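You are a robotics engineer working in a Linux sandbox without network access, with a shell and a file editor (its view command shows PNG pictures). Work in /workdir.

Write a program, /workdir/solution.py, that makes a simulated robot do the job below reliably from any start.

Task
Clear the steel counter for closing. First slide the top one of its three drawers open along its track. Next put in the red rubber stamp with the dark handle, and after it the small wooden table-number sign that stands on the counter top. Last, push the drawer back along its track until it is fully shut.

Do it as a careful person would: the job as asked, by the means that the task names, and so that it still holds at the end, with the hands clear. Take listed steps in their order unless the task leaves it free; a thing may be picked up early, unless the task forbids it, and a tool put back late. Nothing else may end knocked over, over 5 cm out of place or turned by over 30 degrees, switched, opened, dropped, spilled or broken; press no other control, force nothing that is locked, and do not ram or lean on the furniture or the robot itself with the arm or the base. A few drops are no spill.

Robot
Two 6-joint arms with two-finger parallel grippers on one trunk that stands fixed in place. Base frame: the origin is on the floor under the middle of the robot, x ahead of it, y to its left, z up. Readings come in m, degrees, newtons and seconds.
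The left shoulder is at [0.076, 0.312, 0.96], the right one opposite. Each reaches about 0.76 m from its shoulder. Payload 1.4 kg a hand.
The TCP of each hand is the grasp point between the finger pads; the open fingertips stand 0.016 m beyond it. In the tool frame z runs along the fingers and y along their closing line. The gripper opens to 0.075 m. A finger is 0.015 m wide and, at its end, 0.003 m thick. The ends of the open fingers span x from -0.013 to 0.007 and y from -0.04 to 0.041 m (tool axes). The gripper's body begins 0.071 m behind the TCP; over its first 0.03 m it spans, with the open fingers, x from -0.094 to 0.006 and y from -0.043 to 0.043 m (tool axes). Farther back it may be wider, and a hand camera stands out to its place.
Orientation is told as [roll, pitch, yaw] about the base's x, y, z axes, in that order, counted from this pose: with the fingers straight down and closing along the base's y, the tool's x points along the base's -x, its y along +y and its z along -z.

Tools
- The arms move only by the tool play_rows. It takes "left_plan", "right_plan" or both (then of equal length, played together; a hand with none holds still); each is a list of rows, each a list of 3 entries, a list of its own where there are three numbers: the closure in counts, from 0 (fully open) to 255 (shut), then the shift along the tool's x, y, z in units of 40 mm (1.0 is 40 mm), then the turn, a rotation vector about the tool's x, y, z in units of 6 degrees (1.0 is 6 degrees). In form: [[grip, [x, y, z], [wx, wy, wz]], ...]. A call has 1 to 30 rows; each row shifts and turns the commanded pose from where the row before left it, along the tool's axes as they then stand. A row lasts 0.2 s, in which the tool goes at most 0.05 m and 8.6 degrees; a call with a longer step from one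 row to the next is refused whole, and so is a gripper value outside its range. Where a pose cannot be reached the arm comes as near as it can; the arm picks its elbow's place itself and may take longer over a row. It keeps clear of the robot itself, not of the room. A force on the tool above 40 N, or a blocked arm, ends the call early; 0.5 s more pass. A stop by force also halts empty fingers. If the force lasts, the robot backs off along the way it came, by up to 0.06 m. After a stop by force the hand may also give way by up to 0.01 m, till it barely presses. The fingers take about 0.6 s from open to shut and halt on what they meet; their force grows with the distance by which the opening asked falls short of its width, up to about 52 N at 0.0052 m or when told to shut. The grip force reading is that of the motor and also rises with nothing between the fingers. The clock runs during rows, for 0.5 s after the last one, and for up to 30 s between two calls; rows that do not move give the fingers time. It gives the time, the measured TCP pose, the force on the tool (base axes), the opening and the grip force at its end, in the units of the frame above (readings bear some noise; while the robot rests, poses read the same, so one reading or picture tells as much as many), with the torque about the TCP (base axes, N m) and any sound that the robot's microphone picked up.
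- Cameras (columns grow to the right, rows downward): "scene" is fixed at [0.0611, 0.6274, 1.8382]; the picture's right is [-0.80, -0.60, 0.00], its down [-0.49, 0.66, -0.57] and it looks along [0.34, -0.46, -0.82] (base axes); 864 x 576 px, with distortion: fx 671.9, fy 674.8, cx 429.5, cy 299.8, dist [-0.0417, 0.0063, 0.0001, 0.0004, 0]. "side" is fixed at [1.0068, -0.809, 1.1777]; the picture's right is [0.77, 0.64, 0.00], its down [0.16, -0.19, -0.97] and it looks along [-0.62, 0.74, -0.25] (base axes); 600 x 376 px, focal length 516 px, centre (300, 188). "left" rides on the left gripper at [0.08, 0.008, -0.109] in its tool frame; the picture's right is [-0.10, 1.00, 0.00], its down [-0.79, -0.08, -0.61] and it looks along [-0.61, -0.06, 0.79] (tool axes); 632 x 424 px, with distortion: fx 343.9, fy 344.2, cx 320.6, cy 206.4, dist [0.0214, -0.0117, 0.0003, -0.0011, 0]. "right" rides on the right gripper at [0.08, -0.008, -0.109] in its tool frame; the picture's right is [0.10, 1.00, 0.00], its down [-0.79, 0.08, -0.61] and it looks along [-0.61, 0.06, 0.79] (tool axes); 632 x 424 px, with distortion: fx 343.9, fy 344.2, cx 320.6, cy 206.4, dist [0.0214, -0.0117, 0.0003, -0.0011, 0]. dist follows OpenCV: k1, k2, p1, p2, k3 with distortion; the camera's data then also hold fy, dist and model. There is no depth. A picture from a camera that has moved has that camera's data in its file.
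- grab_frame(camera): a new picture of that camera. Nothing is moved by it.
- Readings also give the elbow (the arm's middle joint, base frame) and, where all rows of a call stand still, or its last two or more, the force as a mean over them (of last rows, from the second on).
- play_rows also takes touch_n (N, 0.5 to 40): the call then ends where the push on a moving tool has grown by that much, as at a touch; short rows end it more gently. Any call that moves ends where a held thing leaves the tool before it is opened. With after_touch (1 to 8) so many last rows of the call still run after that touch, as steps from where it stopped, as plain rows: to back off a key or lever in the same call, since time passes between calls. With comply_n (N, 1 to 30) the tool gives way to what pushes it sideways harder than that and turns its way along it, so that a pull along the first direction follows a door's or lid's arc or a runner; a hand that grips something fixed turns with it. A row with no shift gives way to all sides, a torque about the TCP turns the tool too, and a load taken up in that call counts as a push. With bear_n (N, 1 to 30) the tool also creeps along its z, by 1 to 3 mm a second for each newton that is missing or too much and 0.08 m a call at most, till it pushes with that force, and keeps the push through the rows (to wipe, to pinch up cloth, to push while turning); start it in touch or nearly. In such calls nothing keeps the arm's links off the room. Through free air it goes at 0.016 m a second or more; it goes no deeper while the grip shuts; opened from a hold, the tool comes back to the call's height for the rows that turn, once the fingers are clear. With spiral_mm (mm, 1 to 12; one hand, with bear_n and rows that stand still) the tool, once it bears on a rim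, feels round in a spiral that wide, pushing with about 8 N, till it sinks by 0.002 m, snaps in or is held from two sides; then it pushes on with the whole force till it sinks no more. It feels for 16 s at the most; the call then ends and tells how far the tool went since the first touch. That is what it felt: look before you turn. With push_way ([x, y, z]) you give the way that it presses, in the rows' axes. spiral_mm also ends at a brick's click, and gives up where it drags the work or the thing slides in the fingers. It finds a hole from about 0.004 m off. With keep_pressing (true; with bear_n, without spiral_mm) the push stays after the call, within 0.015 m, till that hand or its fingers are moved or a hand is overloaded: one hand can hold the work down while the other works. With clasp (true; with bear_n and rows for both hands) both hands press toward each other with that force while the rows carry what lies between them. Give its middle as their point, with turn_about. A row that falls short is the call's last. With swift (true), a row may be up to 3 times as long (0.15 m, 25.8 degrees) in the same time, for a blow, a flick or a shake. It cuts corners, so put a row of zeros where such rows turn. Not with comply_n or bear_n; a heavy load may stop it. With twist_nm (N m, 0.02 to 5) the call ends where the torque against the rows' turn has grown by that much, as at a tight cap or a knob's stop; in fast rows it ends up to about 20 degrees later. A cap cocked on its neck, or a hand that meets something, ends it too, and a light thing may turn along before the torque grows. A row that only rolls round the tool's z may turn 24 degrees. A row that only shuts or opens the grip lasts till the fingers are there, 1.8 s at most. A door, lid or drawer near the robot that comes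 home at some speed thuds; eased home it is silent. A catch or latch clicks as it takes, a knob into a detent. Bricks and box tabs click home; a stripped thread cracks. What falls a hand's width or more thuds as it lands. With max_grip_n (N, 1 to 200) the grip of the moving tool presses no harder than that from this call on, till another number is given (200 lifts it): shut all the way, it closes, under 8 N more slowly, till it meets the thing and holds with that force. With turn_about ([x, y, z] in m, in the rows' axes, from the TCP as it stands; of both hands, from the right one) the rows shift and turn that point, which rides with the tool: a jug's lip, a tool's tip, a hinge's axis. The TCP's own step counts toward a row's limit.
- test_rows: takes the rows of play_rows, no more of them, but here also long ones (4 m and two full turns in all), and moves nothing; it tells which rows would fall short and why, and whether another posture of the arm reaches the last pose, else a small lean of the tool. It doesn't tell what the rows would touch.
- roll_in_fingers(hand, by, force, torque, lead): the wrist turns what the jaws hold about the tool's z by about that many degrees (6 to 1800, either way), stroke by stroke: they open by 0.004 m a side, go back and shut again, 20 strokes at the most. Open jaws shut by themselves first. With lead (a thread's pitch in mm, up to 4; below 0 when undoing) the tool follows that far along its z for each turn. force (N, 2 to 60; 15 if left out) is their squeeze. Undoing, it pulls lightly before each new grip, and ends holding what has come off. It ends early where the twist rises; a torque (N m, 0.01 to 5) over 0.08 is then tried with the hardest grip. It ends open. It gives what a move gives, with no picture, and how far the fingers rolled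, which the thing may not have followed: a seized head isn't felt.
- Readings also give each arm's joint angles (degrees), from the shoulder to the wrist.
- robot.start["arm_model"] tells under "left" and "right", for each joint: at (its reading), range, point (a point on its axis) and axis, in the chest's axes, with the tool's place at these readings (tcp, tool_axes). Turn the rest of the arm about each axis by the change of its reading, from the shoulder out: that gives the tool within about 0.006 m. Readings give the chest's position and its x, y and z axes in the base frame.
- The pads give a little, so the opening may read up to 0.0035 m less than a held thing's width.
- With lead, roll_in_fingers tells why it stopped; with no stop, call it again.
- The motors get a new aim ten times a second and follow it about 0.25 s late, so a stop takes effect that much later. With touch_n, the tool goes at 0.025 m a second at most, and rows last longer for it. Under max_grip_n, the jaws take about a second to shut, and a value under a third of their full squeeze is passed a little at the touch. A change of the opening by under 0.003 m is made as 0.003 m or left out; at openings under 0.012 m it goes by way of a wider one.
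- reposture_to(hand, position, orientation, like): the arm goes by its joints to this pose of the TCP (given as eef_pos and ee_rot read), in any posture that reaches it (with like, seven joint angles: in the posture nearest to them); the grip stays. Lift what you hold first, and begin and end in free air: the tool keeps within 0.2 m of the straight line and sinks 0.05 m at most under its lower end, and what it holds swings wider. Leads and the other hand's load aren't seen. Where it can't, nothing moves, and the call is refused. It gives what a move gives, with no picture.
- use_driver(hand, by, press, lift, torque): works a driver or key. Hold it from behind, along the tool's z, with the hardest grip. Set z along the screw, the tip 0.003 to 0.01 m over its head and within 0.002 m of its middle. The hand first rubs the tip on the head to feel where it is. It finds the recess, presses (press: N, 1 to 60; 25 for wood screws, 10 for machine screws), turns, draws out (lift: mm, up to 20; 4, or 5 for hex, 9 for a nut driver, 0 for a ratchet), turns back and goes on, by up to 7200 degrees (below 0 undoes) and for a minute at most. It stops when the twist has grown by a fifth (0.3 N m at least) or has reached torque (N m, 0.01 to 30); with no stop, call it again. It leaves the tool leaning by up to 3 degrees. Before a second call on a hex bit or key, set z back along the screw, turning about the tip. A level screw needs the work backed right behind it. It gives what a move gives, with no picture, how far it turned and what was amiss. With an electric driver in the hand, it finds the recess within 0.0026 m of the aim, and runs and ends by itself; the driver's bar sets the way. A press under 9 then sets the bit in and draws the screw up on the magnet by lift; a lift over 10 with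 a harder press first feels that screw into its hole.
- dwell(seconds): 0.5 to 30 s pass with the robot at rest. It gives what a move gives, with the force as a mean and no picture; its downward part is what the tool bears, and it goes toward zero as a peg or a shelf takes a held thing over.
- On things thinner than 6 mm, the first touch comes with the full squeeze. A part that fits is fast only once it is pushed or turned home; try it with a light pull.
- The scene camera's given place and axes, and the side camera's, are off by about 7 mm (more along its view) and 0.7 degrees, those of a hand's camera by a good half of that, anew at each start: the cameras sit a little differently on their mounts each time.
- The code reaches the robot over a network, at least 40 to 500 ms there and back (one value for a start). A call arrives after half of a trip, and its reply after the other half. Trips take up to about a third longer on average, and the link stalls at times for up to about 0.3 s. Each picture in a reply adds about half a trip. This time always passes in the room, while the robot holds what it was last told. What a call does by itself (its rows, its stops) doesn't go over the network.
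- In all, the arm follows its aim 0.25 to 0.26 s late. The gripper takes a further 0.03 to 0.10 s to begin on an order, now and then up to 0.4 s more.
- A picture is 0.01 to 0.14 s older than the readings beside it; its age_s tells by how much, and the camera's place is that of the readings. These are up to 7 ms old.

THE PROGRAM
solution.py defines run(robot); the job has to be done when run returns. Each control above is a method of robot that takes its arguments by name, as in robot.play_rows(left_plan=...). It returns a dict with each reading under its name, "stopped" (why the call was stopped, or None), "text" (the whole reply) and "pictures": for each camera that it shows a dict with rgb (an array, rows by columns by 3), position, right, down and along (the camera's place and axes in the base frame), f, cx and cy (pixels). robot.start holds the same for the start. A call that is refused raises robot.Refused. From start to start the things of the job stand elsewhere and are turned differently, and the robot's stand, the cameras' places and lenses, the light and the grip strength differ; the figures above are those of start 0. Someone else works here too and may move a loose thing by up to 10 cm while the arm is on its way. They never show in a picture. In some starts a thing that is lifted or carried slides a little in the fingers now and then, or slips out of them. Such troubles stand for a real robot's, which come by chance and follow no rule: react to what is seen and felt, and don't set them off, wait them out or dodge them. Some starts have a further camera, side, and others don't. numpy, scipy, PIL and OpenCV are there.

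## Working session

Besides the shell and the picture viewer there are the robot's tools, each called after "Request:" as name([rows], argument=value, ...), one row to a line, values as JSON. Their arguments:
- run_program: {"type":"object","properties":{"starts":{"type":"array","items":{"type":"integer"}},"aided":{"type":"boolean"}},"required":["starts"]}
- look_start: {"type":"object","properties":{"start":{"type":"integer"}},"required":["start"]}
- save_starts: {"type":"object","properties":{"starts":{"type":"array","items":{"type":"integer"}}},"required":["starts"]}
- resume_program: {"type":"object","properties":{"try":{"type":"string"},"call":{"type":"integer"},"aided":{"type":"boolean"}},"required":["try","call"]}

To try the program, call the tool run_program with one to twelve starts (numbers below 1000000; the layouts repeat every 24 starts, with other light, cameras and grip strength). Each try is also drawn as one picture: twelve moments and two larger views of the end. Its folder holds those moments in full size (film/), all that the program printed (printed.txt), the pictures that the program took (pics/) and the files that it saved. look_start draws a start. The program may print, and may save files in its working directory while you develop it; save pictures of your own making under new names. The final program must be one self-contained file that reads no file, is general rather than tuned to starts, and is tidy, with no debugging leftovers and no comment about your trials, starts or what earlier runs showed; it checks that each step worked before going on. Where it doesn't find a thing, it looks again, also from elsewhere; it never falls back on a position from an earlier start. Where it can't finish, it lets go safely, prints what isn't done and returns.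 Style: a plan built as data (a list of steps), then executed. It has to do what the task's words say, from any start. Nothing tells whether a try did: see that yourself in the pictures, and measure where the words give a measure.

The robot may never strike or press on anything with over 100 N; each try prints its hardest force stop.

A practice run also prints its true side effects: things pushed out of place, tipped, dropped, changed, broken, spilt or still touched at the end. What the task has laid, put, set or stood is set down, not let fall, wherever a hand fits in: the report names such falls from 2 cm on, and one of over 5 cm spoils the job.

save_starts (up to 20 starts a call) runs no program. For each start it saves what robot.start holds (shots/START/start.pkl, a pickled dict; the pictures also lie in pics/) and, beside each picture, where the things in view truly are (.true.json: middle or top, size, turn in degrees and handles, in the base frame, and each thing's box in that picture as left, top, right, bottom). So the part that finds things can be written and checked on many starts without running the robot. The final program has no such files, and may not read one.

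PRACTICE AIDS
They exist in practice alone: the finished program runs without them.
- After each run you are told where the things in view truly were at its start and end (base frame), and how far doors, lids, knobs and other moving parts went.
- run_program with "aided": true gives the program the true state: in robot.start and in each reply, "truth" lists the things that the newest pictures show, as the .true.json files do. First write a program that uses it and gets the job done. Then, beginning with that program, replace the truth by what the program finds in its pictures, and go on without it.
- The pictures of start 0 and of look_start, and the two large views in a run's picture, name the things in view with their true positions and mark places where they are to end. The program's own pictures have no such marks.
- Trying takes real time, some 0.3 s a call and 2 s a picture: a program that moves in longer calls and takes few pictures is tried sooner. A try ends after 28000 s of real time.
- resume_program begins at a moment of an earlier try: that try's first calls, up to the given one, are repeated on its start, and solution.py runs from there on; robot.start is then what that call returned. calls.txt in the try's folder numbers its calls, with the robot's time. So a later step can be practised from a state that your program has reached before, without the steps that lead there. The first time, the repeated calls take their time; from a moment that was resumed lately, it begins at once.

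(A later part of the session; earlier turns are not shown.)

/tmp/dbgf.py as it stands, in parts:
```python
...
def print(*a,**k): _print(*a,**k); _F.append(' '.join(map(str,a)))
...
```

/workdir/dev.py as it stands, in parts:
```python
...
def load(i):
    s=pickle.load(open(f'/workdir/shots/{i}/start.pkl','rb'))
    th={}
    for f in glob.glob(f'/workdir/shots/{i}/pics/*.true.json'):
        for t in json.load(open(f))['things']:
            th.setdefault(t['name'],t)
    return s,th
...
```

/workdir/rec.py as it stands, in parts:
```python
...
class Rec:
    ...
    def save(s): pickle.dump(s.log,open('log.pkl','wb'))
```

```bash
cd /workdir; cat src/h_hand.py src/j_room.py; ls runs/018_start2414; cat mont.py | head -40
```

```text
# ---------------------------------------------------------------- driving a hand

EYE = np.array([0.08, 0.0, -0.109])  # about where a hand's camera sits in the tool's frame
GAZE = unit([-0.36, 0.0, 0.93])  # its line of sight just over the fingertips


class Setback(Exception):
    """A step didn't work out."""


class Hand:
    """One arm. Its poses are true ones, that is, corrected by the estimated error of its readings."""

    def __init__(self, robot, name):
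        self.robot, self.name = robot, name
        self.arm = Kinematics(robot.start["arm_model"][name], robot.start["chest position"])
        self.read(robot.start)
        self.told = self.reading  # the commanded pose, in the robot's own terms
        self.grip = 0
        self.load = np.zeros((0, 4))  # spheres of what it holds, in the tool's frame
        self.way_out = None  # in close quarters: the opening with which it can back out
        self.parked = np.radians([70 if name == "left" else -70, 0, 0, 80, 0, 0])
        self.mounts = []
        self.last_look = self.posture

    def read(self, reply):
        turn = Rotation.from_euler("xyz", reply[self.name + "_ee_rot"], degrees=True).as_matrix()
        self.reading = pose(turn @ np.diag([-1, 1, -1]), reply[self.name + "_eef_pos"])
        self.posture = self.arm.solve(self.reading, Kinematics.EXACT)
        self.opening, self.heard = reply[self.name + "_opening"], str(reply.get("heard", ""))

    @property
    def now(self):
        return self.arm.tool(self.posture)

    @property
    def aim(self):
        return self.arm.tool(self.arm.solve(self.told, Kinematics.EXACT))

    @property
    def lag(self):
        return self.aim[:3, 3] - self.now[:3, 3]

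    @property
    def is_loaded(self):
        return len(self.load) > 0 and self.opening > 0.005

    def shape(self):
        return np.vstack([hand_spheres(self.opening), self.load])

    def spheres(self):
        return self.arm.spheres(self.posture, self.shape())

    def bounds(self):
        centres, radii = self.spheres()
        return Box((centres - radii[:, None]).min(0), (centres + radii[:, None]).max(0))

    def camera(self, view):
        """Masks the hand in its camera's picture; gives the camera's true pose as a function of the errors."""
        if len(self.mounts) < 5 and self.opening > 0.04:
            self.mounts.append(fit_mount(view, self.reading, self.name, self.opening))
            view.line_maps.clear()
        mount, posture = max(self.mounts, key=lambda m: m[1])[0], self.posture
        hide_own_hand(view, view.pose @ inverse(mount), self.opening)
        return lambda e: self.arm.tool(posture, e[..., :9]) @ mount @ pose(rotm(e[..., 9:]))

    def play(self, poses, **options):
        """Plays one row for each pose; tells why it ended early, or None."""
        poses = self.arm.tool(self.arm.solve(np.array(poses)), Kinematics.EXACT)
        for first in range(0, len(poses), 30):
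            chain = np.array([self.told, *poses[first:first + 30]])
            rows = [[self.grip, (m[:3, 3] / 0.04).tolist(), (np.degrees(rotv(m[:3, :3])) / 6).tolist()]
                    for m in inverse(chain[:-1]) @ chain[1:]]
            reply = self.robot.play_rows(**{self.name + "_plan": rows}, **options)
            self.read(reply)
            self.told = chain[-1]
            if "left the tool" in str(reply["stopped"]):
                self.load = self.load[:0]
            if reply["stopped"] or "out of reach" in reply["text"]:
                self.told = self.reading
                return reply["stopped"] or "out of reach"
        return None

    def set_grip(self, opening, **options):
        self.grip = round(255 * (1 - opening / FULL_OPENING))
        self.play([self.aim], **options)

    def line(self, goal, step=0.02, **options):
        """Goes straight to a pose, keeping the offset by which the soft arm trails its aim."""
        aim = pose(self.aim[:3, :3] @ self.now[:3, :3].T @ goal[:3, :3], goal[:3, 3] + self.lag)
        return self.play(paced([self.aim, aim], step), **options)

    def settle(self, goal, within=0.002):
        for _ in range(3):
            why = norm(goal[:3, 3] - self.now[:3, 3]) > within and self.line(goal, 0.01)
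            if why:
                return why
        return None

    def reach(self, goal):
        """Goes straight into close quarters, from where it will have to withdraw."""
        self.way_out = self.opening
        why = self.line(goal, 0.01) or self.settle(goal)
        if why:
            raise Setback(f"the {self.name} hand was stopped: {why}")

    def touch_down(self, height):
        """Sinks to about a height, and on from there till what it holds bears on something."""
        why = self.line(shifted(self.now, (height - self.now[2, 3]) * UP), 0.005)
        for _ in range(5):
            before = self.now[2, 3]
            why = why or self.line(shifted(self.now, -0.005 * UP), 0.005)
            if before - self.now[2, 3] < 0.0015:
                break
        return why

    def ease(self):
        """Stops pushing or pulling."""
        self.play(paced([self.aim, shifted(self.aim, -self.lag)], 0.008))

    def withdraw(self, distance=0.055):
        """Lets go and backs straight out of close quarters."""
        opening, self.way_out = self.way_out, None
        if opening:
            self.set_grip(opening)
            clear = backed(self.now, distance)
            if not self.line(clear, 0.01):
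                self.settle(clear, 0.005)

    def travel(self, goal, obstacles, opening=None, may_stop=False):
        """Goes to a pose through free air, and sets the jaws there."""
        way = self.arm.route(self.posture, self.arm.solve(goal), self.shape(), obstacles)
        if way is None:
            raise Setback(f"the {self.name} arm finds no free way")
        why = self.play(paced([self.aim, *way[1:]], 0.018 if self.is_loaded else 0.03))
        if why and not may_stop:
            raise Setback(f"the {self.name} arm stopped on its way: {why}")
        if opening and abs(opening - self.opening) > 0.003:
            self.set_grip(opening)
        return why


# ---------------------------------------------------------------- the room as far as it is known

CLUTTER_TOP = TOP + 0.11  # how high other things may stand on the counter
SURE_MATCH = 0.37  # the least match of an outline that is believed


class Room:
    """What is known of the room, and the looking that keeps it up to date."""

    def __init__(self, robot):
        self.robot = robot
        self.hands = {name: Hand(robot, name) for name in ("left", "right")}
        self.fixed = [name for name in ("scene", "side") if name in robot.start["pictures"]]
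        self.things = {thing.name: thing for thing in (make_sign(), make_stamp())}
        self.contents = Contents()
        self.belief = None
        self.transfer = None  # set while a hand holds a thing

    def other(self, hand):
        return next(other for other in self.hands.values() if other is not hand)

    def furniture(self):
        return counter_boxes(self.belief.counter) + drawer_boxes(self.belief.drawer)

    def clutter(self):
        """The counter's top counts as taken, except round the things that are to be cleared from it."""
        counter = self.belief.counter
        places = [place_of(inverse(counter), t.centre) for t in self.things.values() if t.last_level == TOP]
        u, v, _ = np.max(places, 0) + 0.11 if places else (END, EDGE, 0)
        return [Box([u, EDGE, TOP], [LENGTH, BACK, CLUTTER_TOP], counter),
                Box([END, v, TOP], [LENGTH, BACK, CLUTTER_TOP], counter)]

    def standing(self, but=None):
        return [solid for t in self.things.values() if t.level and t is not but for solid in t.solids()]

    def solids(self, hand, but=None):
        """All that a hand has to keep clear of."""
        counter, drawer = self.belief.counter, self.belief.drawer
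        return (self.furniture() + other_handles(counter) + [handle_box(drawer)] + self.clutter()
                + self.standing(but) + self.contents.heaps(drawer) + [self.other(hand).bounds()])

    def take_picture(self, name):
        """A view with the robot masked, and its camera's true pose as a function of the camera's errors."""
        view = View(self.robot.grab_frame(camera=name)["pictures"][name])
        given = view.pose

        def fixed_camera(errors):
            return nudge(errors, given[:3, 3]) @ given

        camera = self.hands[name].camera(view) if name in self.hands else fixed_camera
        if self.belief:
            view.pose = camera(self.belief.mean[Belief.ERRORS[name]])
        for hand in self.hands.values():
            if hand.name != name:
                view.hide_spheres(*hand.spheres())
        return view, camera

    def look(self, name):
        """Takes a picture and corrects the estimates of the counter, the drawer and the arms by it."""
        if name in self.hands:
            hand = self.hands[name]
            self.belief.forget(name, Belief.PLAY, min(1, norm(hand.posture - hand.last_look) / 1.5))
            hand.last_look = hand.posture
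        else:
            self.belief.forget(name, Belief.MOUNT)  # so that a line that was once mistaken doesn't mislead for good
        view, camera = self.take_picture(name)
        view.quality = self.belief.update(name, view, camera)
        for hand in self.hands.values():
            hand.arm.error = self.belief.mean[Belief.ERRORS[hand.name]][:9]
        return view

    def survey(self, name):
        """Looks, and notes what the picture shows of the things and of the drawer's contents."""
        view = self.look(name)
        view.things = [thing for thing in self.things.values() if self.spot(view, thing)]
        if view.quality > Belief.GOOD:
            self.contents.learn(view, self.belief.drawer, self.furniture() + self.standing())
        return view

    def ground(self, level):
        """The space in which things on a level may be."""
        if level == TOP:
            return Box([END, EDGE, TOP], [0.4, 0.55, TOP + 0.1], self.belief.counter)
        return Box([-HALF_INSIDE, INSIDE_V[0], FLOOR], [HALF_INSIDE, INSIDE_V[1], RIM], self.belief.drawer)

    def screens(self, thing, level):
        """What may hide a thing on a level."""
        return [solid for solid in self.furniture() + self.standing(but=thing) if solid.top > level + 0.002]

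    def sightings(self, view, thing, level):
        """Poses of a thing on a level that a picture allows, each with its match."""
        ground, screens = self.ground(level), self.screens(thing, level)

        def is_possible(points):
            return (ground.distance(points) < 0.04) & unscreened(view.eye, points, self.furniture(), 0.003)

        patches, fits = red_patches(view, level, is_possible), []
        if thing.level == level and view.shows(apply(thing.pose, thing.shape.skin)).any():
            patches.append(thing.centre[None])
            as_before = thing.shape.resting(thing.pose[:3, :3])
            T, match = search(view, thing.shape, as_before, level, patches[-1], screens, turn=0.1)
            fits.append((T, match + 0.02))
        fits += [search(view, thing.shape, rest, level, patch, screens) for patch in patches for rest in thing.rests()]
        for T, match in fits:
            skin, centre = apply(T, thing.shape.skin), place_of(T, thing.shape.middle)
            expected = thing.level == level and norm(centre - thing.centre) < 0.025
            shown = skin[view.shows(skin) & unscreened(view.eye, skin, screens)]
            if len(shown) > (0.35 if expected else 0.6) * len(skin) and ground.distance(centre[None])[0] < 0.005:
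                beyond = view.eye + 2 * (shown - view.eye)
                covers_other = unscreened(view.eye, beyond, self.standing(but=thing), -0.004).mean() < 0.4
                yield match + 0.07 * expected - 0.15 * covers_other - 0.04 * (T[2, 2] < 0.9), level, T

    def spot(self, view, thing):
        """Updates a thing's pose from a picture; tells whether it was seen."""
        levels = [thing.level] if thing.level else [TOP, FLOOR] if thing.may_lie else [TOP]
        found = [f for level in levels if view.eye[2] > level + 0.06 for f in self.sightings(view, thing, level)]
        match, level, T = max(found, key=lambda f: f[0], default=(0, None, None))
        if match > SURE_MATCH:
            thing.pose, thing.level, thing.last_level = T, level, level
        return match > SURE_MATCH

    def look_at(self, hand, target, side, distance):
        """Surveys a place with a hand's camera from about one side; None where the hand can't get there."""
        solids = self.solids(hand)
        grade, T = plan_look(hand, target, unit(side), distance, solids)
        if grade <= 0:
            return None
        hand.travel(T, solids, FULL_OPENING)
        return self.survey(hand.name)

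    def park(self, hand):
        """Takes a hand up and aside, out of the other's way and out of the fixed cameras' sight."""
        if np.abs(hand.posture - hand.parked).max() > 0.2:
            hand.travel(hand.arm.tool(hand.parked), self.solids(hand), FULL_OPENING)


calls.txt
film
film.png
pics
printed.txt
solution.py
import pickle, cv2, numpy as np, sys
def mont(ims,cols,w):
    ims=[cv2.resize(i,(w,int(w*ims[0].shape[0]/ims[0].shape[1])),interpolation=cv2.INTER_AREA) for i in ims]
    while len(ims)%cols: ims.append(np.zeros_like(ims[0]))
    return np.vstack([np.hstack(ims[r:r+cols]) for r in range(0,len(ims),cols)])
if __name__=='__main__':
    for k in range(2):
        ims=[]
        for i in range(12*k,12*k+12):
            s=pickle.load(open(f'shots/{i}/start.pkl','rb'))
            im=s['pictures']['scene']['rgb'][:,:,::-1].copy()
            cv2.putText(im,str(i),(10,40),0,1.3,(0,255,255),3)
            ims.append(im)
        cv2.imwrite(f'view/scene{k}.png',mont(ims,3,640))
```

```bash
cd /workdir; python3 - <<'E'
from PIL import Image
import json
d='runs/018_start2414/pics/'
names=['094_left','097_left','101_left','107_left','114_scene','117_right']
W=Image.new('RGB',(632*3,424*2))
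for k,n in enumerate(names):
    im=Image.open(d+n+'.png').convert('RGB').resize((632,424))
    W.paste(im,((k%3)*632,(k//3)*424))
    j=json.load(open(d+n+'.json')); print(n,j.get('position'))
W.save('view/m2414.png')
E
```

```text
094_left [0.3569, 0.1944, 1.1675]
097_left [0.3644, 0.2596, 1.1065]
101_left [0.381, 0.241, 1.0545]
107_left [0.4, 0.225, 1.0436]
114_scene [0.9638, -1.2653, 1.6661]
117_right [0.1881, -0.4115, 0.8795]
```

View /workdir/view/m2414.png

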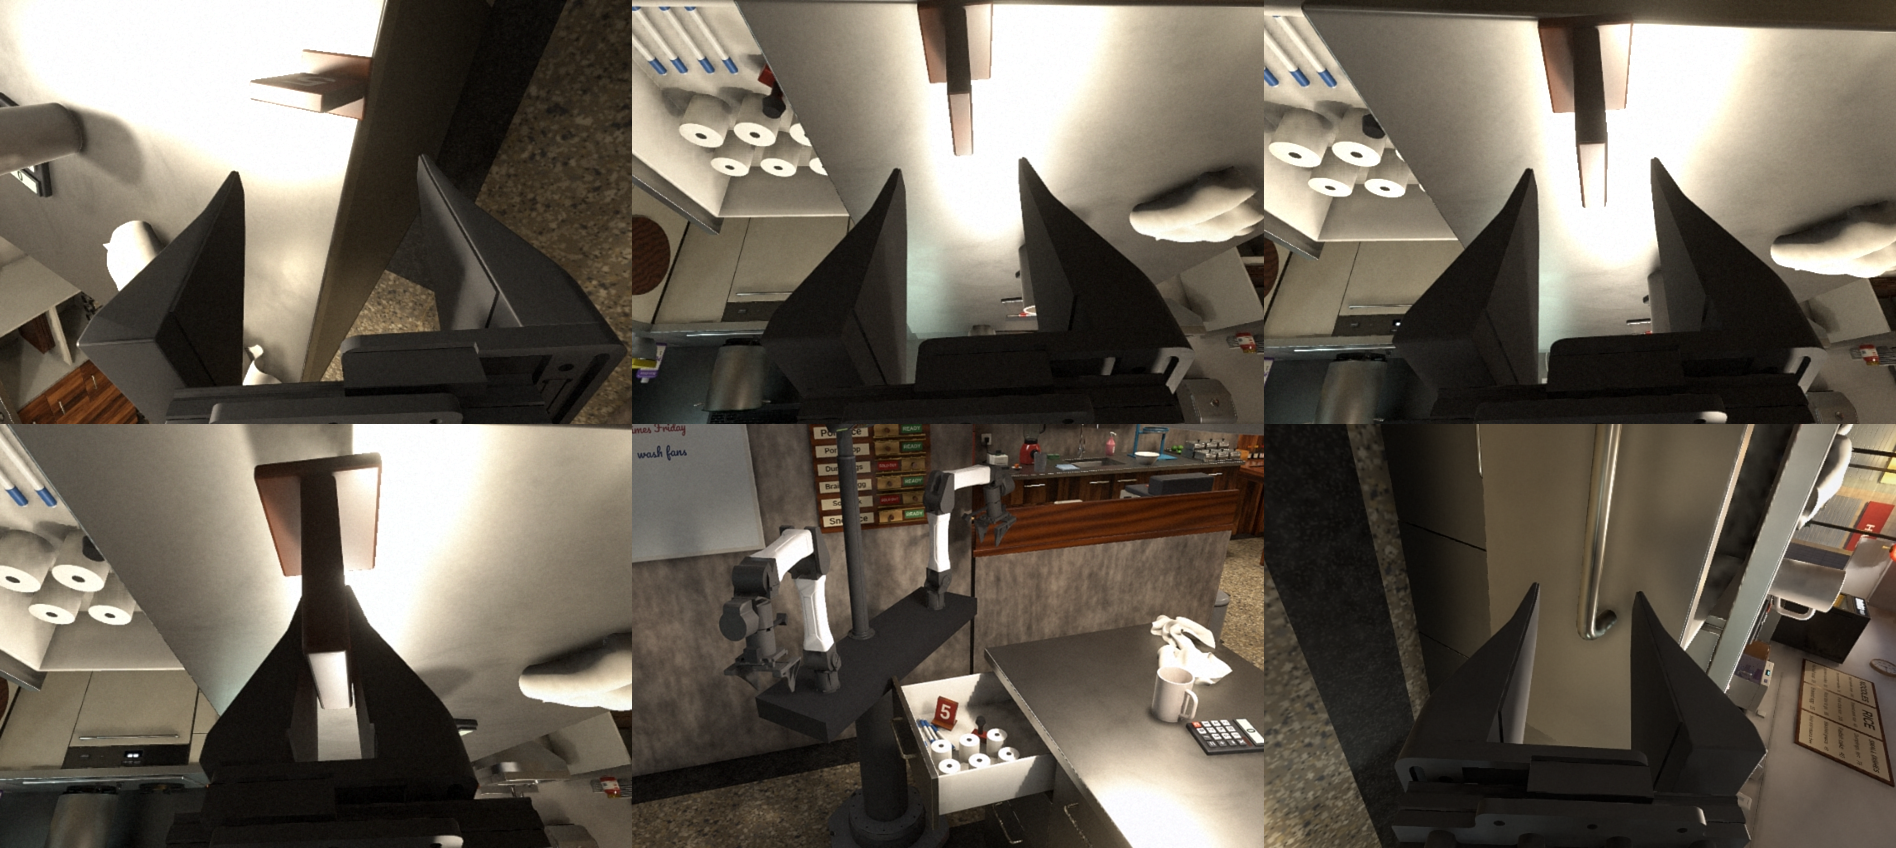

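```bash
cd /workdir; cat src/f_things.py src/g_contents.py src/d_counter.py
```

```text
# ---------------------------------------------------------------- the things
# A thing's frame: in the middle of its sole, with x along its long side and z up.

def block(x, y, low, high):
    return grid([-x / 2, x / 2], [-y / 2, y / 2], [low, high])


def lathed(sides, *rings):
    angles = np.arange(sides) * 2 * np.pi / sides
    return np.array([[r * np.cos(a), r * np.sin(a), z] for r, z in rings for a in angles])


class Shape:
    """A thing made of convex parts, each red or not."""

    def __init__(self, *parts):
        self.vertices = np.vstack([np.zeros(3), *(vertices for vertices, _ in parts)])
        self.middle = (self.vertices.min(0) + self.vertices.max(0)) / 2
        self.corners = [(vertices.min(0), vertices.max(0)) for vertices, _ in parts]
        self.is_red = np.array([red for _, red in parts])
        self.planes, rows = [], []
        for part, (vertices, _) in enumerate(parts):
            hull = ConvexHull(vertices)
            self.planes.append(np.unique(hull.equations.round(5), axis=0).T)
            for a, others in enumerate(hull.neighbors):
                for b in others[others > a]:
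                    normals = hull.equations[[a, b], :3]
                    ends = vertices[np.intersect1d(hull.simplices[a], hull.simplices[b])]
                    if normals[0] @ normals[1] < 0.999:
                        points = line_points(*ends, 0.007)
                        run = unit(np.cross(*normals)) * norm(ends[1] - ends[0]) / len(points)
                        rows += [np.r_[point, run, normals.ravel(), part] for point in points]
        self.points, self.runs, *self.normals, part = np.split(np.array(rows), [3, 6, 9, 12], 1)
        self.part = part[:, 0].astype(int)
        self.skin = np.vstack([self.vertices[:17], self.points[::5]])

    def outline(self, eyes):
        """The edge points on the outline from each eye: eye's index, point's index, sense of rotation."""
        first, second = (eyes @ n.T > dot(n, self.points) for n in self.normals)
        which, index = np.nonzero(first != second)
        free = np.ones(len(which), bool)
        for part, planes in enumerate(self.planes):
            start, end = (eyes @ planes[:3] + planes[3])[which], (self.points @ planes[:3] + planes[3])[index]
            at = start / (start - end + 1e-9)
            enter, leave = np.where(start > end, at, 0).max(1), np.where(start < end, at, np.inf).min(1)
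            is_backdrop = (enter > 1) & (self.is_red[self.part[index]] != self.is_red[part])
            free &= (self.part[index] == part) | (enter > leave) | is_backdrop
        return which[free], index[free], np.where(first[which, index], 1.0, -1.0)[free]

    def match(self, view, poses, blur, screens=()):
        """How well its outline lies on the picture at each pose, from 0 to 1; blur is in metres."""
        which, index, sense = self.outline(place_of(inverse(poses), view.eye))
        R = poses[which, :3, :3]
        points = np.einsum("nij,nj->ni", R, self.points[index]) + poses[which, :3, 3]
        pixels, depth = view.project(points)
        run = view.project(points + np.einsum("nij,nj->ni", R, self.runs[index]))[0] - pixels
        along = unit(run) * sense[:, None]
        inward = along[:, ::-1] * [1, -1]
        row, col, seen = view.cells(pixels)
        red, light = (m[row, col] for m in view.slope_map(blur * view.focal[0] / max(np.median(depth), 0.05)))
        redder, step = dot(red, inward), np.abs(dot(light, inward)) - np.abs(dot(light, along))
        dark = np.maximum(0.75 * step - 0.25 * dot(light, inward), -redder) - 0.5 * np.maximum(redder, 0)
        evidence = np.where(self.is_red[self.part[index]], 0.65 * redder + 0.35 * step, 0.8 * dark)
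        seen &= (depth > 0.02) & unscreened(view.eye, points, screens, -0.0015)
        evidence, length = np.where(seen, evidence, 0.15), norm(run) * np.where(seen, 1, 0.35)
        return np.bincount(which, evidence * length, len(poses)) / (np.bincount(which, length, len(poses)) + 1e-9)

    def resting(self, R):
        """The pose in which it rests on a level through the origin, its middle above that."""
        return pose(R, -(R @ self.middle) * [1, 1, 0] - (self.vertices @ R[2]).min() * UP)

    def fit(self, view, poses, seeds, steps, spreads, screens):
        """The best of the poses(x), held toward x = 0 by the spreads, and its match."""
        cloud = apply(poses(seeds[:30]), self.skin)
        screens = [solid for solid in screens if not unscreened(view.eye, cloud, [solid]).all()]
        for blur in (0.004, 0.002, 0.0008):
            def score(x):
                return self.match(view, poses(x), blur, screens) - 0.004 * dot(x / spreads, x / spreads)
            seeds, value = climb(score, seeds, np.array(steps) * blur, rounds=5, keep=10)
        return poses(seeds[:1])[0], value[0]


def red_patches(view, z, is_possible):
    """For each reddish patch of the picture that may be a thing on a level, points on that level."""
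    smooth = cv2.GaussianBlur(view.red, (0, 0), 1.2)
    size = int(0.09 * view.focal[0] / max(view.eye[2] - z, 0.15)) | 1
    excess = cv2.morphologyEx(smooth, cv2.MORPH_TOPHAT, np.ones((size, size), np.uint8))
    floor = np.maximum(0.12, 0.4 * cv2.dilate(excess, np.ones((size // 2, size // 2), np.uint8)))
    rows, cols = np.nonzero((excess > floor) & ~view.hidden)
    if not len(rows):
        return []
    points = view.on_level(np.c_[cols, rows], z + RNG.uniform(0.005, 0.04, len(rows)))
    possible = is_possible(points)
    mask = np.zeros(excess.shape, np.uint8)
    mask[rows[possible], cols[possible]] = 1
    labels = cv2.connectedComponents(mask)[1][rows, cols]
    area = (norm(points - view.eye) / view.focal[0]) ** 2 * possible
    weight = np.bincount(labels, area * np.minimum(excess[rows, cols], 0.6))
    return [points[labels == k] for k in np.argsort(-weight)[:5] if weight[k] > 2e-5]


def search(view, shape, rest, z, patch, screens, turn=np.pi):
    """The best pose of a thing on a level at a patch, turned up to so far from a resting pose, and its match."""
    def poses(x):
        return level_pose(x, z + x[:, 3]) @ rest

    near = patch[RNG.integers(len(patch), size=600), :2] + RNG.normal(size=(600, 2)) * 0.008
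    seeds = np.c_[near, RNG.uniform(-turn, turn, 600), np.zeros(600)]
    return shape.fit(view, poses, seeds, [2, 2, 25 * turn + 15, 0.7], [np.inf, np.inf, 2 * turn, 0.003], screens)


@dataclass
class Hold:
    """Where the jaws can take a thing, along which of its axes, and how far askew."""
    point: tuple
    axes: tuple
    width: float
    leeway: float
    merit: float = 1.0  # the best grade that it can get

    def opening(self, spare):
        return min(FULL_OPENING, self.width + spare)


@dataclass(eq=False)
class Thing:
    """A loose thing; its pose and the level that it rests on are known once it has been seen."""
    name: str
    shape: Shape
    holds: list
    lying: list  # the turns [about x, about y], in degrees, in which it lies when tipped over
    pose: np.ndarray = None
    level: float = None
    last_level: float = None
    may_lie: bool = False
    lost_at: np.ndarray = np.inf  # where a picture from near by last failed to show it

    @property
    def centre(self):
        return place_of(self.pose, self.shape.middle)

    def rests(self):
        turns = np.radians([(0, 0), *self.lying * self.may_lie])
        return [self.shape.resting(rot(0, x) @ rot(1, y)) for x, y in turns]

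    def solids(self):
        return [Box(low, high, self.pose) for low, high in self.shape.corners]


def make_stamp():
    shape = Shape((block(0.047, 0.027, 0.0035, 0.021), True),
                  (lathed(6, (0.0075, 0.021), (0.007, 0.044)), False),
                  (lathed(10, (0.007, 0.044), (0.0153, 0.058), (0.0112, 0.072)), False))
    holds = [Hold((0, 0, 0.058), (1, 1, 0), 0.03, 0.35), Hold((0, 0, 0.012), (0, 1, 0), 0.027, 0.35, 0.45),
             Hold((0, 0, 0.012), (1, 0, 0), 0.047, 0.3, 0.4)]
    return Thing("stamp", shape, holds, [(88, 0), (0, 90), (0, 102)])


def make_sign():
    shape = Shape((block(0.0635, 0.05, 0, 0.007), True), (block(0.059, 0.0125, 0.007, 0.083), True))
    holds = [Hold((0, 0, 0.062), (0, 1, 0), 0.0125, 0.6), Hold((0, 0, 0.056), (1, 0, 0), 0.059, 0.25, 0.45),
             Hold((0, 0, 0.035), (1, 0, 0), 0.059, 0.25, 0.35)]
    return Thing("sign", shape, holds, [(104, 0), (0, 91.7)])


# ---------------------------------------------------------------- what lies in the drawer

CELL = 0.0025
PLAN_U, PLAN_V = np.arange(-HALF_INSIDE, HALF_INSIDE, CELL), np.arange(*INSIDE_V, CELL)
ROLL_TOP, ROLL_RADIUS, PEN_TOP = 0.775, 0.028, 0.723


def disc(radius):
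    return cv2.getStructuringElement(cv2.MORPH_ELLIPSE, (2 * round(radius / CELL) + 1,) * 2)


def tinted(plan):
    """By how much small patches of a plan stand out."""
    return cv2.morphologyEx(plan, cv2.MORPH_TOPHAT, disc(0.015))


class Heap:
    """A solid that covers some cells of the drawer's floor plan up to one height."""

    def __init__(self, taken, top, drawer):
        self.into, self.top = inverse(drawer @ pose(p=[PLAN_U[0], PLAN_V[0], 0])), top
        outside, inside = (cv2.distanceTransform(np.uint8(m), cv2.DIST_L2, 5) for m in (~taken, taken))
        self.aside = np.minimum(outside - inside, 400) * CELL

    def distance(self, points):
        local = apply(self.into, points)
        cells = np.rint(local[..., :2] / CELL).astype(int)
        near = np.clip(cells, 0, np.array(self.aside.shape) - 1)
        beyond = norm(cells - near) * CELL
        aside, above = self.aside[near[..., 0], near[..., 1]], local[..., 2] - self.top
        aside = np.where(beyond > 0, np.maximum(aside, 0) + beyond, aside)
        return np.hypot(np.maximum(aside, 0), np.maximum(above, 0)) + np.minimum(np.maximum(aside, above), 0)


class Contents:
    """The drawer's floor plan: till rolls, pens, and what no picture has shown yet."""

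    def __init__(self):
        self.cores, self.blue, self.floor_seen = np.zeros((3, len(PLAN_U), len(PLAN_V)), bool)
        by_wall = 0.024  # no roll's core fits nearer to a wall
        self.top_seen = (np.abs(PLAN_U) > HALF_INSIDE - by_wall)[:, None] | (PLAN_V < PLAN_V[0] + by_wall)

    @staticmethod
    def level(view, image, z, drawer, screens):
        """An image as it falls on a level of the drawer, and where that level is seen."""
        points = apply(drawer, grid(PLAN_U, PLAN_V, [z]))
        seen = view.shows(points) & (unit(view.eye - points)[:, 2] > 0.5) & unscreened(view.eye, points, screens)
        pixels = np.float32(view.project(points)[0]).reshape(len(PLAN_U), -1, 2)
        plan = cv2.remap(cv2.GaussianBlur(image, (0, 0), 0.8), pixels, None, cv2.INTER_LINEAR)
        return plan, seen.reshape(plan.shape)

    def learn(self, view, drawer, screens):
        """A roll shows as a dark core in an even disc, a pen by its blue ends."""
        light, seen = self.level(view, view.light, ROLL_TOP, drawer, screens)
        core, near, far = (np.array([np.roll(light, np.rint(spoke[:2] / CELL).astype(int), (0, 1))
                                     for spoke in lathed(16, (radius, 0))]) for radius in (0.003, 0.012, 0.02))
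        dip = np.quantile(np.minimum(near, far) - core, 0.1, 0) - 2 * np.median(np.abs(far - near), 0)
        blue = self.level(view, view.blue, ROLL_TOP, drawer, screens)[0]
        seen = cv2.erode(np.uint8(seen), disc(0.016)) > 0
        self.cores |= (dip > 0.2) & (tinted(blue) < 0.2) & seen
        self.top_seen |= seen
        (blue, seen), (light, _) = (self.level(view, image, PEN_TOP - 0.003, drawer, screens)
                                    for image in (view.blue, view.light))
        ends = seen & (tinted(blue) > 0.22) & (tinted(-light) > 0.15)
        self.blue |= cv2.morphologyEx(np.uint8(ends), cv2.MORPH_OPEN, np.ones((3, 3), np.uint8)) > 0
        self.floor_seen |= seen

    def pens(self, drawer):
        between_ends = np.ones((round(0.08 / CELL) | 1, round(0.03 / CELL) | 1), np.uint8)
        padded = cv2.morphologyEx(np.pad(np.uint8(self.blue), 20), cv2.MORPH_CLOSE, between_ends)
        return Heap(padded[20:-20, 20:-20] > 0, PEN_TOP, drawer)

    def heaps(self, drawer):
        rolls = cv2.dilate(np.uint8(self.cores | ~self.top_seen), disc(ROLL_RADIUS - CELL)) > 0
        return [Heap(rolls, ROLL_TOP, drawer), Heap(~self.floor_seen, PEN_TOP + 0.005, drawer), self.pens(drawer)]


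# ---------------------------------------------------------------- the counter
# Its frame: on the floor under the middle of the shut top handle, with u along the front, to the
# right of one who faces it, and v into the counter. The drawer's frame slides out with the drawer.

TOP, UNDERSIDE = 0.88, 0.849
END, EDGE, FRONT, BACK, LENGTH = -0.2355, 0.0165, 0.031, 0.715, 1.6
HALF_FRONT, PANEL, PANEL_TOP = 0.222, 0.016, 0.846
BAR_Z, BAR_HALF, BAR_WIDTH = 0.795, 0.08, 0.011
FLOOR, RIM, HALF_INSIDE, HALF_OUTSIDE, INSIDE_V, TRAVEL = 0.713, 0.827, 0.187, 0.1985, (0.0625, 0.61), 0.46
GAPS_Z, DOORS_U, LOWER_BARS_Z = (0.687, 0.456), (0.225, 0.535, 0.844), (0.635, 0.405)
OUTWARD = np.array([0.0, -1.0, 0.0])


def drawer_frame(counter, slid):
    return counter @ pose(p=np.multiply.outer(slid, OUTWARD))


def counter_boxes(counter):
    return [Box([END, EDGE, UNDERSIDE], [LENGTH, BACK, TOP], counter),
            Box([-HALF_FRONT, FRONT, 0], [LENGTH, BACK, FLOOR - 0.02], counter),
            Box([-HALF_FRONT, FRONT, 0], [-HALF_OUTSIDE, BACK, TOP], counter),
            Box([HALF_OUTSIDE, FRONT, 0], [LENGTH, BACK, TOP], counter)]


def drawer_boxes(drawer):
    return [Box([-HALF_FRONT, FRONT, GAPS_Z[0]], [HALF_FRONT, FRONT + PANEL, PANEL_TOP], drawer),
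            Box([-HALF_OUTSIDE, FRONT, 0.7], [HALF_OUTSIDE, INSIDE_V[0], RIM], drawer),
            Box([-HALF_OUTSIDE, FRONT, 0.7], [-HALF_INSIDE, INSIDE_V[1], RIM], drawer),
            Box([HALF_INSIDE, FRONT, 0.7], [HALF_OUTSIDE, INSIDE_V[1], RIM], drawer),
            Box([-HALF_INSIDE, FRONT, 0.69], [HALF_INSIDE, INSIDE_V[1], FLOOR], drawer)]


def handle_box(drawer):
    return Box([-0.088, -0.006, BAR_Z - 0.006], [0.088, FRONT, BAR_Z + 0.006], drawer)


def other_handles(counter):
    return [Box([-0.09, -0.006, 0.3], [0.09, FRONT, 0.642], counter),
            Box([0.32, -0.006, 0.77], [LENGTH, FRONT, 0.81], counter)]


def free_travel(counter, gap):
    """How far the drawer can come out and still keep a gap to the robot's trunk."""
    slid = np.arange(0, TRAVEL, 0.002)
    front = np.linspace([-HALF_FRONT, FRONT, 0.82], [HALF_FRONT, FRONT, 0.82], 16)
    near = gap_to([PLATE], apply(drawer_frame(counter, slid), [*front, BAR_Z * UP])) < gap
    return slid[np.argmax(near)] if near.any() else TRAVEL


@dataclass
class Edge:
    """A straight feature: an edge, a gap or a rod, seen only from the side that it faces."""
    start: tuple
    end: tuple
    half_width: float = 0.0
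    faces: tuple = None
    slides: bool = False


def counter_edges(slid):
    def bar(z, slides):
        ends = [(side * BAR_HALF, 0.01, z) for side in (-1, 1)]
        rods = [((0.01 - BAR_HALF, 0, z), (BAR_HALF - 0.01, 0, z))] + [(e, (e[0], FRONT, z)) for e in ends]
        return [Edge(a, b, BAR_WIDTH / 2, None if slides and is_open else OUTWARD, slides) for a, b in rods]

    is_open = slid > 0.03
    edges = [Edge((END, v, TOP), (0.9, v, TOP)) for v in (EDGE, BACK)]
    edges += [Edge((END, EDGE, TOP), (END, BACK, TOP)),
              Edge((END, EDGE, UNDERSIDE), (0.9, EDGE, UNDERSIDE), faces=OUTWARD),
              Edge((-HALF_FRONT, FRONT, 0.2), (-HALF_FRONT, FRONT, GAPS_Z[0]), faces=OUTWARD)]
    edges += [Edge((-HALF_FRONT, FRONT, z), (HALF_FRONT, FRONT, z), 0.0015, OUTWARD) for z in GAPS_Z]
    edges += [Edge((u, FRONT, 0.2), (u, FRONT, 0.84), 0.0015, OUTWARD) for u in DOORS_U]
    edges += bar(BAR_Z, True) + [edge for z in LOWER_BARS_Z for edge in bar(z, False)]
    if is_open:
        edges += [Edge((-HALF_FRONT, v, z), (HALF_FRONT, v, z), faces=faces, slides=True) for v, z, faces in (
            (FRONT, PANEL_TOP, None), (FRONT + PANEL, PANEL_TOP, UP), (FRONT, GAPS_Z[0] + 0.0015, OUTWARD))]
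        for s in (-1, 1):
            edges += [Edge((s * HALF_FRONT, FRONT, 0.69), (s * HALF_FRONT, FRONT, PANEL_TOP), 0, OUTWARD, True),
                      Edge((s * HALF_OUTSIDE, INSIDE_V[0], RIM), (s * HALF_OUTSIDE, slid, RIM), 0, UP, True)]
    return edges
```

```bash
cd /workdir; cat build.sh buildf.sh fault.py dbg.py src/head.py; for i in runs/0*; do if grep -q "slipped\|slid " $i/printed.txt 2>/dev/null; then echo $i: $(grep -h "slipped\|has slid" $i/printed.txt | head -3); fi; done
```

```text
#!/bin/bash
cd /workdir; cat src/head.py src/?_*.py $1 > solution.py && python -c "import solution" && python -m pyflakes solution.py 2>/dev/null; wc -l solution.py
#!/bin/bash
cd /workdir; (cat dbg.py; sed "s/FAULTSPEC/$1/" fault.py) > /tmp/dbgf.py; ./build.sh /tmp/dbgf.py


# ---- practice-only faults
FAULTS=dict(FAULTSPEC)
_CNT={}
def _faulty(room,f=check_load):
    T=room.transfer; n=_CNT[T.thing.name]=_CNT.get(T.thing.name,0)+1; kind=FAULTS.get((T.thing.name,n)); h=T.hand
    if kind and h.opening>.005:
        _p('FAULT',kind)
        if kind=='lost':
            h.set_grip(.075); h.load=h.load[:0]; return f(room)
        if kind=='tip':
            ax=unit(np.cross(h.now[:3,1],UP)); P=nudge(np.r_[0,0,0,ax*.75],h.now[:3,3])@h.now
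            if h.arm.room(h.arm.solve(P))<0: P=nudge(np.r_[0,0,0,-ax*.75],h.now[:3,3])@h.now
            h.line(P,.01)
        h.set_grip(.075); h.line(backed(h.now,.02),.01); h.set_grip(0)
    return f(room)
check_load=_faulty


# ---- development instrumentation (not part of the final program)
import pickle, time, traceback
np.set_printoptions(precision=4,suppress=True,linewidth=200)
_LOG=[]; _S={'truth':{},'n':0,'t':0}
class Rec:
    def __init__(s,robot):
        s.r=robot; s.start=robot.start; s.Refused=robot.Refused; _LOG.append(('start',{},robot.start)); s.note(robot.start)
    def note(s,o):
        for t in o.get('truth',[]) or []: _S['truth'][t['name']]=t
        if 'time' in o: _S['t']=o['time']; _S['last']=o
    def __getattr__(s,n):
        f=getattr(s.r,n)
        def g(**k):
            o=f(**k); _S['n']+=1; _LOG.append((n,k,o)); s.note(o)
            if o.get('stopped') or 'out of reach' in o.get('text','') or 'sound' in o.get('text','').lower() or 'heard' in o.get('text','').lower(): _p('  !!',o.get('stopped'),'|',o.get('heard'),'|',[l for l in o['text'].split('\n') if 'reach' in l][:1])
            return o
        return g
_F=[]; _print=print
def _p(*a): _F.append(' '.join(map(str,['[%d %.0fs]'%(_S['n'],_S['t']),*a])))
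def print(*a,**k): _print(*a,**k); _F.append(' '.join(map(str,a)))
def _wrap(owner,name,after):
    f=owner[name] if isinstance(owner,dict) else getattr(owner,name)
    def g(*a,**k):
        r=f(*a,**k); after(r,*a,**k); return r
    if isinstance(owner,dict): owner[name]=g
    else: setattr(owner,name,g)
_VIEWS=[]
def _look(view,room,name):
    B=room.belief; t=_S['truth'].get('top counter drawer'); e=''
    if t: e='bar err %s slid err %.1f'%(((place_of(B.drawer,[0,0,BAR_Z])-t['handles'][0])*1e3).round(1),(B.slid-t['now'])*1e3)
    _p('look',name,'q %.2f slid %.4f'%(view.quality,B.slid),e)
    _VIEWS.append(dict(k=len(_LOG)-1,c=name,pose=view.pose,hidden=np.packbits(view.hidden),q=view.quality,counter=B.counter,slid=B.slid,things={},tool=room.hands[name].now if name in room.hands else None))
_wrap(Room,'look',_look)
_TN={'stamp':'paid stamp','sign':'table number'}
def _terr(name,T,sh):
    t=_S['truth'].get(_TN[name])
    return 'err %s yaw %.0f tilt %s'%(((place_of(T,sh.middle)-t['centre'])*1e3).round(0),(np.degrees(bearing_of(T[:3,0]))-t['yaw']+90)%180-90,t.get('tilt')) if t else ''
def _spot(r,room,view,thing):
    if r:
        _p('   sees',thing.name,'m %.2f'%thing.shape.match(view,thing.pose[None],.0008)[0],thing.centre,'upright' if thing.pose[2,2]>.9 else 'LYING',_terr(thing.name,thing.pose,thing.shape)); _VIEWS[-1]['things'][thing.name]=thing.pose
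_wrap(Room,'spot',_spot)
def _desc(T):
    c=T.choice; return '%s %s level %.3f h%d g %.2f tilt %3.0f spot (%4.0f,%3.0f) tuck %2.0f'%(T.thing.name,T.hand.name,T.level,T.thing.holds.index(T.hold),T.grade,np.degrees(c[1]),c[2]*1e3,c[3]*1e3,max(0,c[5])*1e3)
_wrap(globals(),'plan_transfer',lambda r,*a:_p('plan',_desc(r)))
_wrap(Transfer,'adjust',lambda r,T:_p('adjust',_desc(T)))
_wrap(globals(),'plan_bar_grip',lambda r,h,*a:_p('bar grip',h.name,'%.2f'%r[0]))
def _held(r,T,ih):
    P=T.hand.now@ih; _p('   held',T.thing.name,'open %.4f'%T.hand.opening,'point',(place_of(ih,T.hold.point)*1e3).round(1),'lean %.1f'%np.degrees(np.arccos(min(1,P[2,2]))),_terr(T.thing.name,P,T.thing.shape))
    if _VIEWS[-1]['k']==len(_LOG)-1: _VIEWS[-1]['things'][T.thing.name]=P
_wrap(Transfer,'hold_at',_held)
def _slide(r,room,hand,goal,step):
    t=_S['truth'].get('top counter drawer'); o=turned(room.belief.counter,OUTWARD)
    _p('slide to %.4f: slid %.4f lag %s force %s'%(goal,room.belief.slid,(hand.lag@room.belief.counter[:3,:3]*1e3).round(1),(np.array(_S['last'][hand.name+'_ft_force'])@room.belief.counter[:3,:3]).round(1)),t and t['now'])
_wrap(globals(),'slide',_slide)
_wrap(Hand,'reach',lambda r,h,g:_p('reach miss',((g[:3,3]-h.now[:3,3])*1e3).round(1)))
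_wrap(Hand,'set_grip',lambda r,h,o,**k:_p('grip',h.name,o,'->',h.opening))
def _letgo(room,level,f=let_go):
    T=room.transfer; P=T.hand.now@T.in_hand; _p('let go: lowest %.4f lag %s force %s'%(apply(P,T.thing.shape.vertices)[:,2].min(),(T.hand.lag*1e3).round(1),_S['last'][T.hand.name+'_ft_force']),_terr(T.thing.name,P,T.thing.shape)); f(room,level)
let_go=_letgo
_run=run
def run(robot):
    t=time.process_time()
    try: _run(Rec(robot))
    except Exception: traceback.print_exc(file=__import__('sys').stdout)
    finally:
        _p('cpu %.0f'%(time.process_time()-t)); open('dbg.txt','w').write('\n'.join(_F)+'\n'); pickle.dump(_LOG,open('log.pkl','wb')); pickle.dump(_VIEWS,open('views.pkl','wb'))
"""Puts the stamp and the table-number sign into the counter's top drawer, and shuts it.

The counter, its drawer and the two things are found by fitting models of their edges to the pictures;
the same fits correct the arms' readings. Grips, spots in the drawer and ways through the air are
planned from what has been seen. The job itself is the list PLAN at the end of the file.
Lengths are in metres and angles in radians.
"""
from dataclasses import dataclass
from itertools import islice

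import cv2
import numpy as np
from scipy.spatial import ConvexHull
from scipy.spatial.transform import Rotation


runs/006_start0:
runs/007_start1:
runs/007_start10:
runs/007_start11:
runs/007_start12:
runs/007_start14:
runs/007_start16:
runs/007_start2:
runs/009_start9: put the sign into the drawer: the sign has slipped out of the fingers
runs/010_start20: put the stamp into the drawer: the stamp has slipped out of the fingers
runs/010_start21: put the stamp into the drawer: the stamp has slipped out of the fingers put the sign into the drawer: the sign has slipped out of the fingers
runs/010_start22: put the stamp into the drawer: the stamp has slipped out of the fingers
runs/011_start64: put the sign into the drawer: the sign has slipped out of the fingers
runs/013_start64: put the sign into the drawer: the sign has slipped out of the fingers
runs/014_start98: put the sign into the drawer: the sign has slipped out of the fingers
runs/017_start136: put the stamp into the drawer: the stamp has slipped out of the fingers put the sign into the drawer: the sign has slipped out of the fingers
runs/017_start98: put the stamp into the drawer: the stamp has slipped out of the fingers put the sign into the drawer: the sign has slipped out of the fingers
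runs/018_start2414: put the sign into the drawer: the sign has slipped out of the fingers
runs/018_start2420: put the sign into the drawer: the sign has slipped out of the fingers
```

```bash
cd /workdir; for r in 009_start9 013_start64 014_start98; do echo == $r; grep -n -B8 -A14 "slipped" runs/$r/dbg.txt | cut -c1-190; done
```

```text
== 009_start9
71-[84 214s]    sees sign m 0.63 [0.4078 0.137  0.9253] upright err [ 3. -1.  4.] yaw -1 tilt 0
72-[84 214s] adjust sign right level 0.713 h0 g 0.86 tilt -33 spot ( -49,288) tuck  0
73-[88 222s] reach miss [0.6 1.2 7.6]
74-[89 224s] grip right 0 -> 0.0133
75-[89 224s]    held sign open 0.0133 point [-8.7  0.  -5.4] lean 0.0 err [ 5. -1.  3.] yaw -1 tilt 1
76-[91 226s] look right q 0.29 n 2.5 slid 0.3914 bar err [1.  2.9 0. ] slid err 0.4
77-[91 226s] adjust sign right level 0.713 h0 g 1.00 tilt -34 spot ( -52,286) tuck  0
78-[92 230s]   !! stopped in row 7 (right hand): the held thing left the tool; the commanded pose is now the measured one | None | []
79:put the sign into the drawer: the sign has slipped out of the fingers
80-[94 238s] grip right 0.075 -> 0.0751
81-[95 238s] look scene q 0.33 n 11.5 slid 0.3914 bar err [1.  2.9 0. ] slid err 0.4
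82-[95 238s]    sees stamp m 0.39 [ 0.3915 -0.0336  0.7274] LYING err [ 2.  5. -1.] yaw -4 tilt 89
83-[96 238s] look side q 0.37 n 6.8 slid 0.3914 bar err [1.2 3.  0. ] slid err 0.4
84-[96 238s]    sees sign m 0.62 [0.4485 0.0813 0.7525] upright err [-7.  7. -2.] yaw -7 tilt 0
85-[96 238s]    sees stamp m 0.55 [ 0.3862 -0.035   0.728 ] LYING err [-4.  4.  0.] yaw -2 tilt 89
86-[96 238s] bar grip left -1.06
87-[96 238s] bar grip right 0.98
88-[98 254s] grip right 0.042 -> 0.0419
89-[99 254s] look right q 0.30 n 2.9 slid 0.3914 bar err [1.3 2.9 0. ] slid err 0.4
90-[105 264s] reach miss [-1.4  0.  -1.3]
91-[106 265s] grip right 0 -> 0.0106
92-[108 273s] slide to 0.0300: slid 0.0402 lag [-0.5 10.2 -0.4] force [-1.8 -4.6  1.7] 0.0443
93-[109 276s]   !! None | click | []
== 013_start64
88-[96 307s]    sees sign m 0.47 [ 0.4497 -0.0504  0.923 ] upright err [ 5. -2.  2.] yaw 1 tilt 0
89-[96 307s] adjust sign left level 0.723 h0 g 0.12 tilt -46 spot ( -95,155) tuck  0
90-[97 313s] reach miss [ 1.1  0.1 -0.1]
91-[98 315s] grip left 0 -> 0.0134
92-[98 315s]    held sign open 0.0134 point [-0.8 -0.   0.1] lean 0.0 err [ 3. -2.  1.] yaw 1 tilt 0
93-[100 317s] look left q 0.33 n 3.1 slid 0.1986 bar err [-2.6  5.6  0. ] slid err -0.8
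94-[100 317s] adjust sign left level 0.723 h0 g 0.11 tilt -45 spot ( -95,156) tuck  0
95-[101 320s]   !! stopped in row 5 (left hand): the held thing left the tool; the commanded pose is now the measured one | None | []
96:put the sign into the drawer: the sign has slipped out of the fingers
97-[104 330s] grip left 0.075 -> 0.075
98-[105 330s] look scene q 0.33 n 4.2 slid 0.1987 bar err [-2.8  5.7  0. ] slid err -0.7
99-[105 330s]    sees sign m 0.62 [ 0.4675 -0.0533  0.9213] upright err [ 0. -1.  0.] yaw -1 tilt 0
100-[105 330s]    sees stamp m 0.28 [ 0.5153 -0.4253  0.7502] upright err [-1. -1.  1.] yaw 27 tilt 0
101-[105 330s] plan sign left level 0.723 h0 g 0.12 tilt -46 spot ( -97,155) tuck  0
102-[106 330s] look scene q 0.33 n 4.1 slid 0.1987 bar err [-2.9  5.8  0. ] slid err -0.7
103-[106 330s]    sees sign m 0.62 [ 0.4673 -0.0535  0.9203] upright err [ 0. -1. -1.] yaw -2 tilt 0
104-[106 330s]    sees stamp m 0.27 [ 0.5155 -0.4262  0.7493] upright err [-0. -2.  0.] yaw 27 tilt 0
105-[107 330s] look side q 0.34 n 3.3 slid 0.1987 bar err [-2.7  5.9  0. ] slid err -0.7
106-[107 330s]    sees sign m 0.66 [ 0.4618 -0.054   0.9205] upright err [-5. -2. -1.] yaw -6 tilt 0
107-[109 359s] look right q 0.34 n 2.8 slid 0.1987 bar err [-2.6  5.6  0. ] slid err -0.7
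108-[111 365s] look right q 0.32 n 2.8 slid 0.1987 bar err [-2.6  5.7  0. ] slid err -0.7
109-[111 365s]    sees stamp m 0.18 [ 0.5353 -0.4349  0.7483] upright err [ 19. -11.  -1.] yaw 14 tilt 0
110-[112 371s] plan sign left level 0.723 h0 g 0.12 tilt -44 spot ( -96,156) tuck  0
== 014_start98
74-[90 225s]    held sign open 0.0594 point [-3.9  0.  -1.6] lean 0.0 err [ 5.  2. -0.] yaw 1 tilt 0
75-[92 227s] look left q 0.30 n 2.7 slid 0.4011 bar err [-0.6  1.1  0. ] slid err 1.5
76-[92 227s] adjust sign left level 0.713 h1 g 0.66 tilt -23 spot (-112,293) tuck  0
77-[93 231s]   !! stopped in row 6 (left hand): the held thing left the tool; the commanded pose is now the measured one | None | []
78-[94 231s] look left q 0.33 n 3.1 slid 0.4012 bar err [-0.6  1.   0. ] slid err 1.6
79-[94 231s] adjust sign left level 0.713 h1 g 0.66 tilt -23 spot (-112,293) tuck  0
80-put the sign into the drawer: the sign can't go on: stopped in row 6 (left hand): the held thing left the tool; the commanded pose is now the measured one
81-[94 231s] adjust sign left level 0.713 h1 g 0.66 tilt -23 spot (-112,293) tuck  0
82:put the sign into the drawer: the sign has slipped out of the fingers
83-[98 247s] grip left 0.075 -> 0.075
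84-[99 247s] look scene q 0.37 n 12.1 slid 0.4012 bar err [-0.7  0.9  0. ] slid err 1.6
85-[99 247s]    sees sign m 0.63 [0.4318 0.2174 0.9212] upright err [1. 3. 0.] yaw 0 tilt 0
86-[99 247s]    sees stamp m 0.40 [0.6468 0.0811 0.7488] upright err [ 2.  5. -0.] yaw 5 tilt 0
87-[99 247s] plan sign left level 0.713 h1 g 0.45 tilt -25 spot (-112,291) tuck  0
88-[101 260s] look left q 0.38 n 2.0 slid 0.4012 bar err [-0.6  0.6  0. ] slid err 1.6
89-[101 260s]    sees sign m 0.62 [0.4329 0.2144 0.9216] upright err [2. 0. 1.] yaw 0 tilt 0
90-[101 260s]    sees stamp m 0.58 [0.6523 0.0734 0.7476] upright err [ 7. -3. -1.] yaw 3 tilt 0
91-[101 260s] adjust sign left level 0.713 h1 g 0.45 tilt -25 spot (-112,291) tuck  0
92-[103 267s] look left q 0.36 n 2.3 slid 0.4013 bar err [-0.7  0.5  0. ] slid err 1.7
93-[103 267s]    sees sign m 0.53 [0.4366 0.2147 0.9209] upright err [ 6.  1. -0.] yaw -0 tilt 0
94-[103 267s]    sees stamp m 0.60 [0.6512 0.074  0.7486] upright err [ 6. -2. -0.] yaw 2 tilt 0
95-[103 267s] adjust sign left level 0.713 h1 g 0.44 tilt -25 spot (-112,291) tuck  0
96-[105 274s] reach miss [-1.2 -0.7 -0.4]
```

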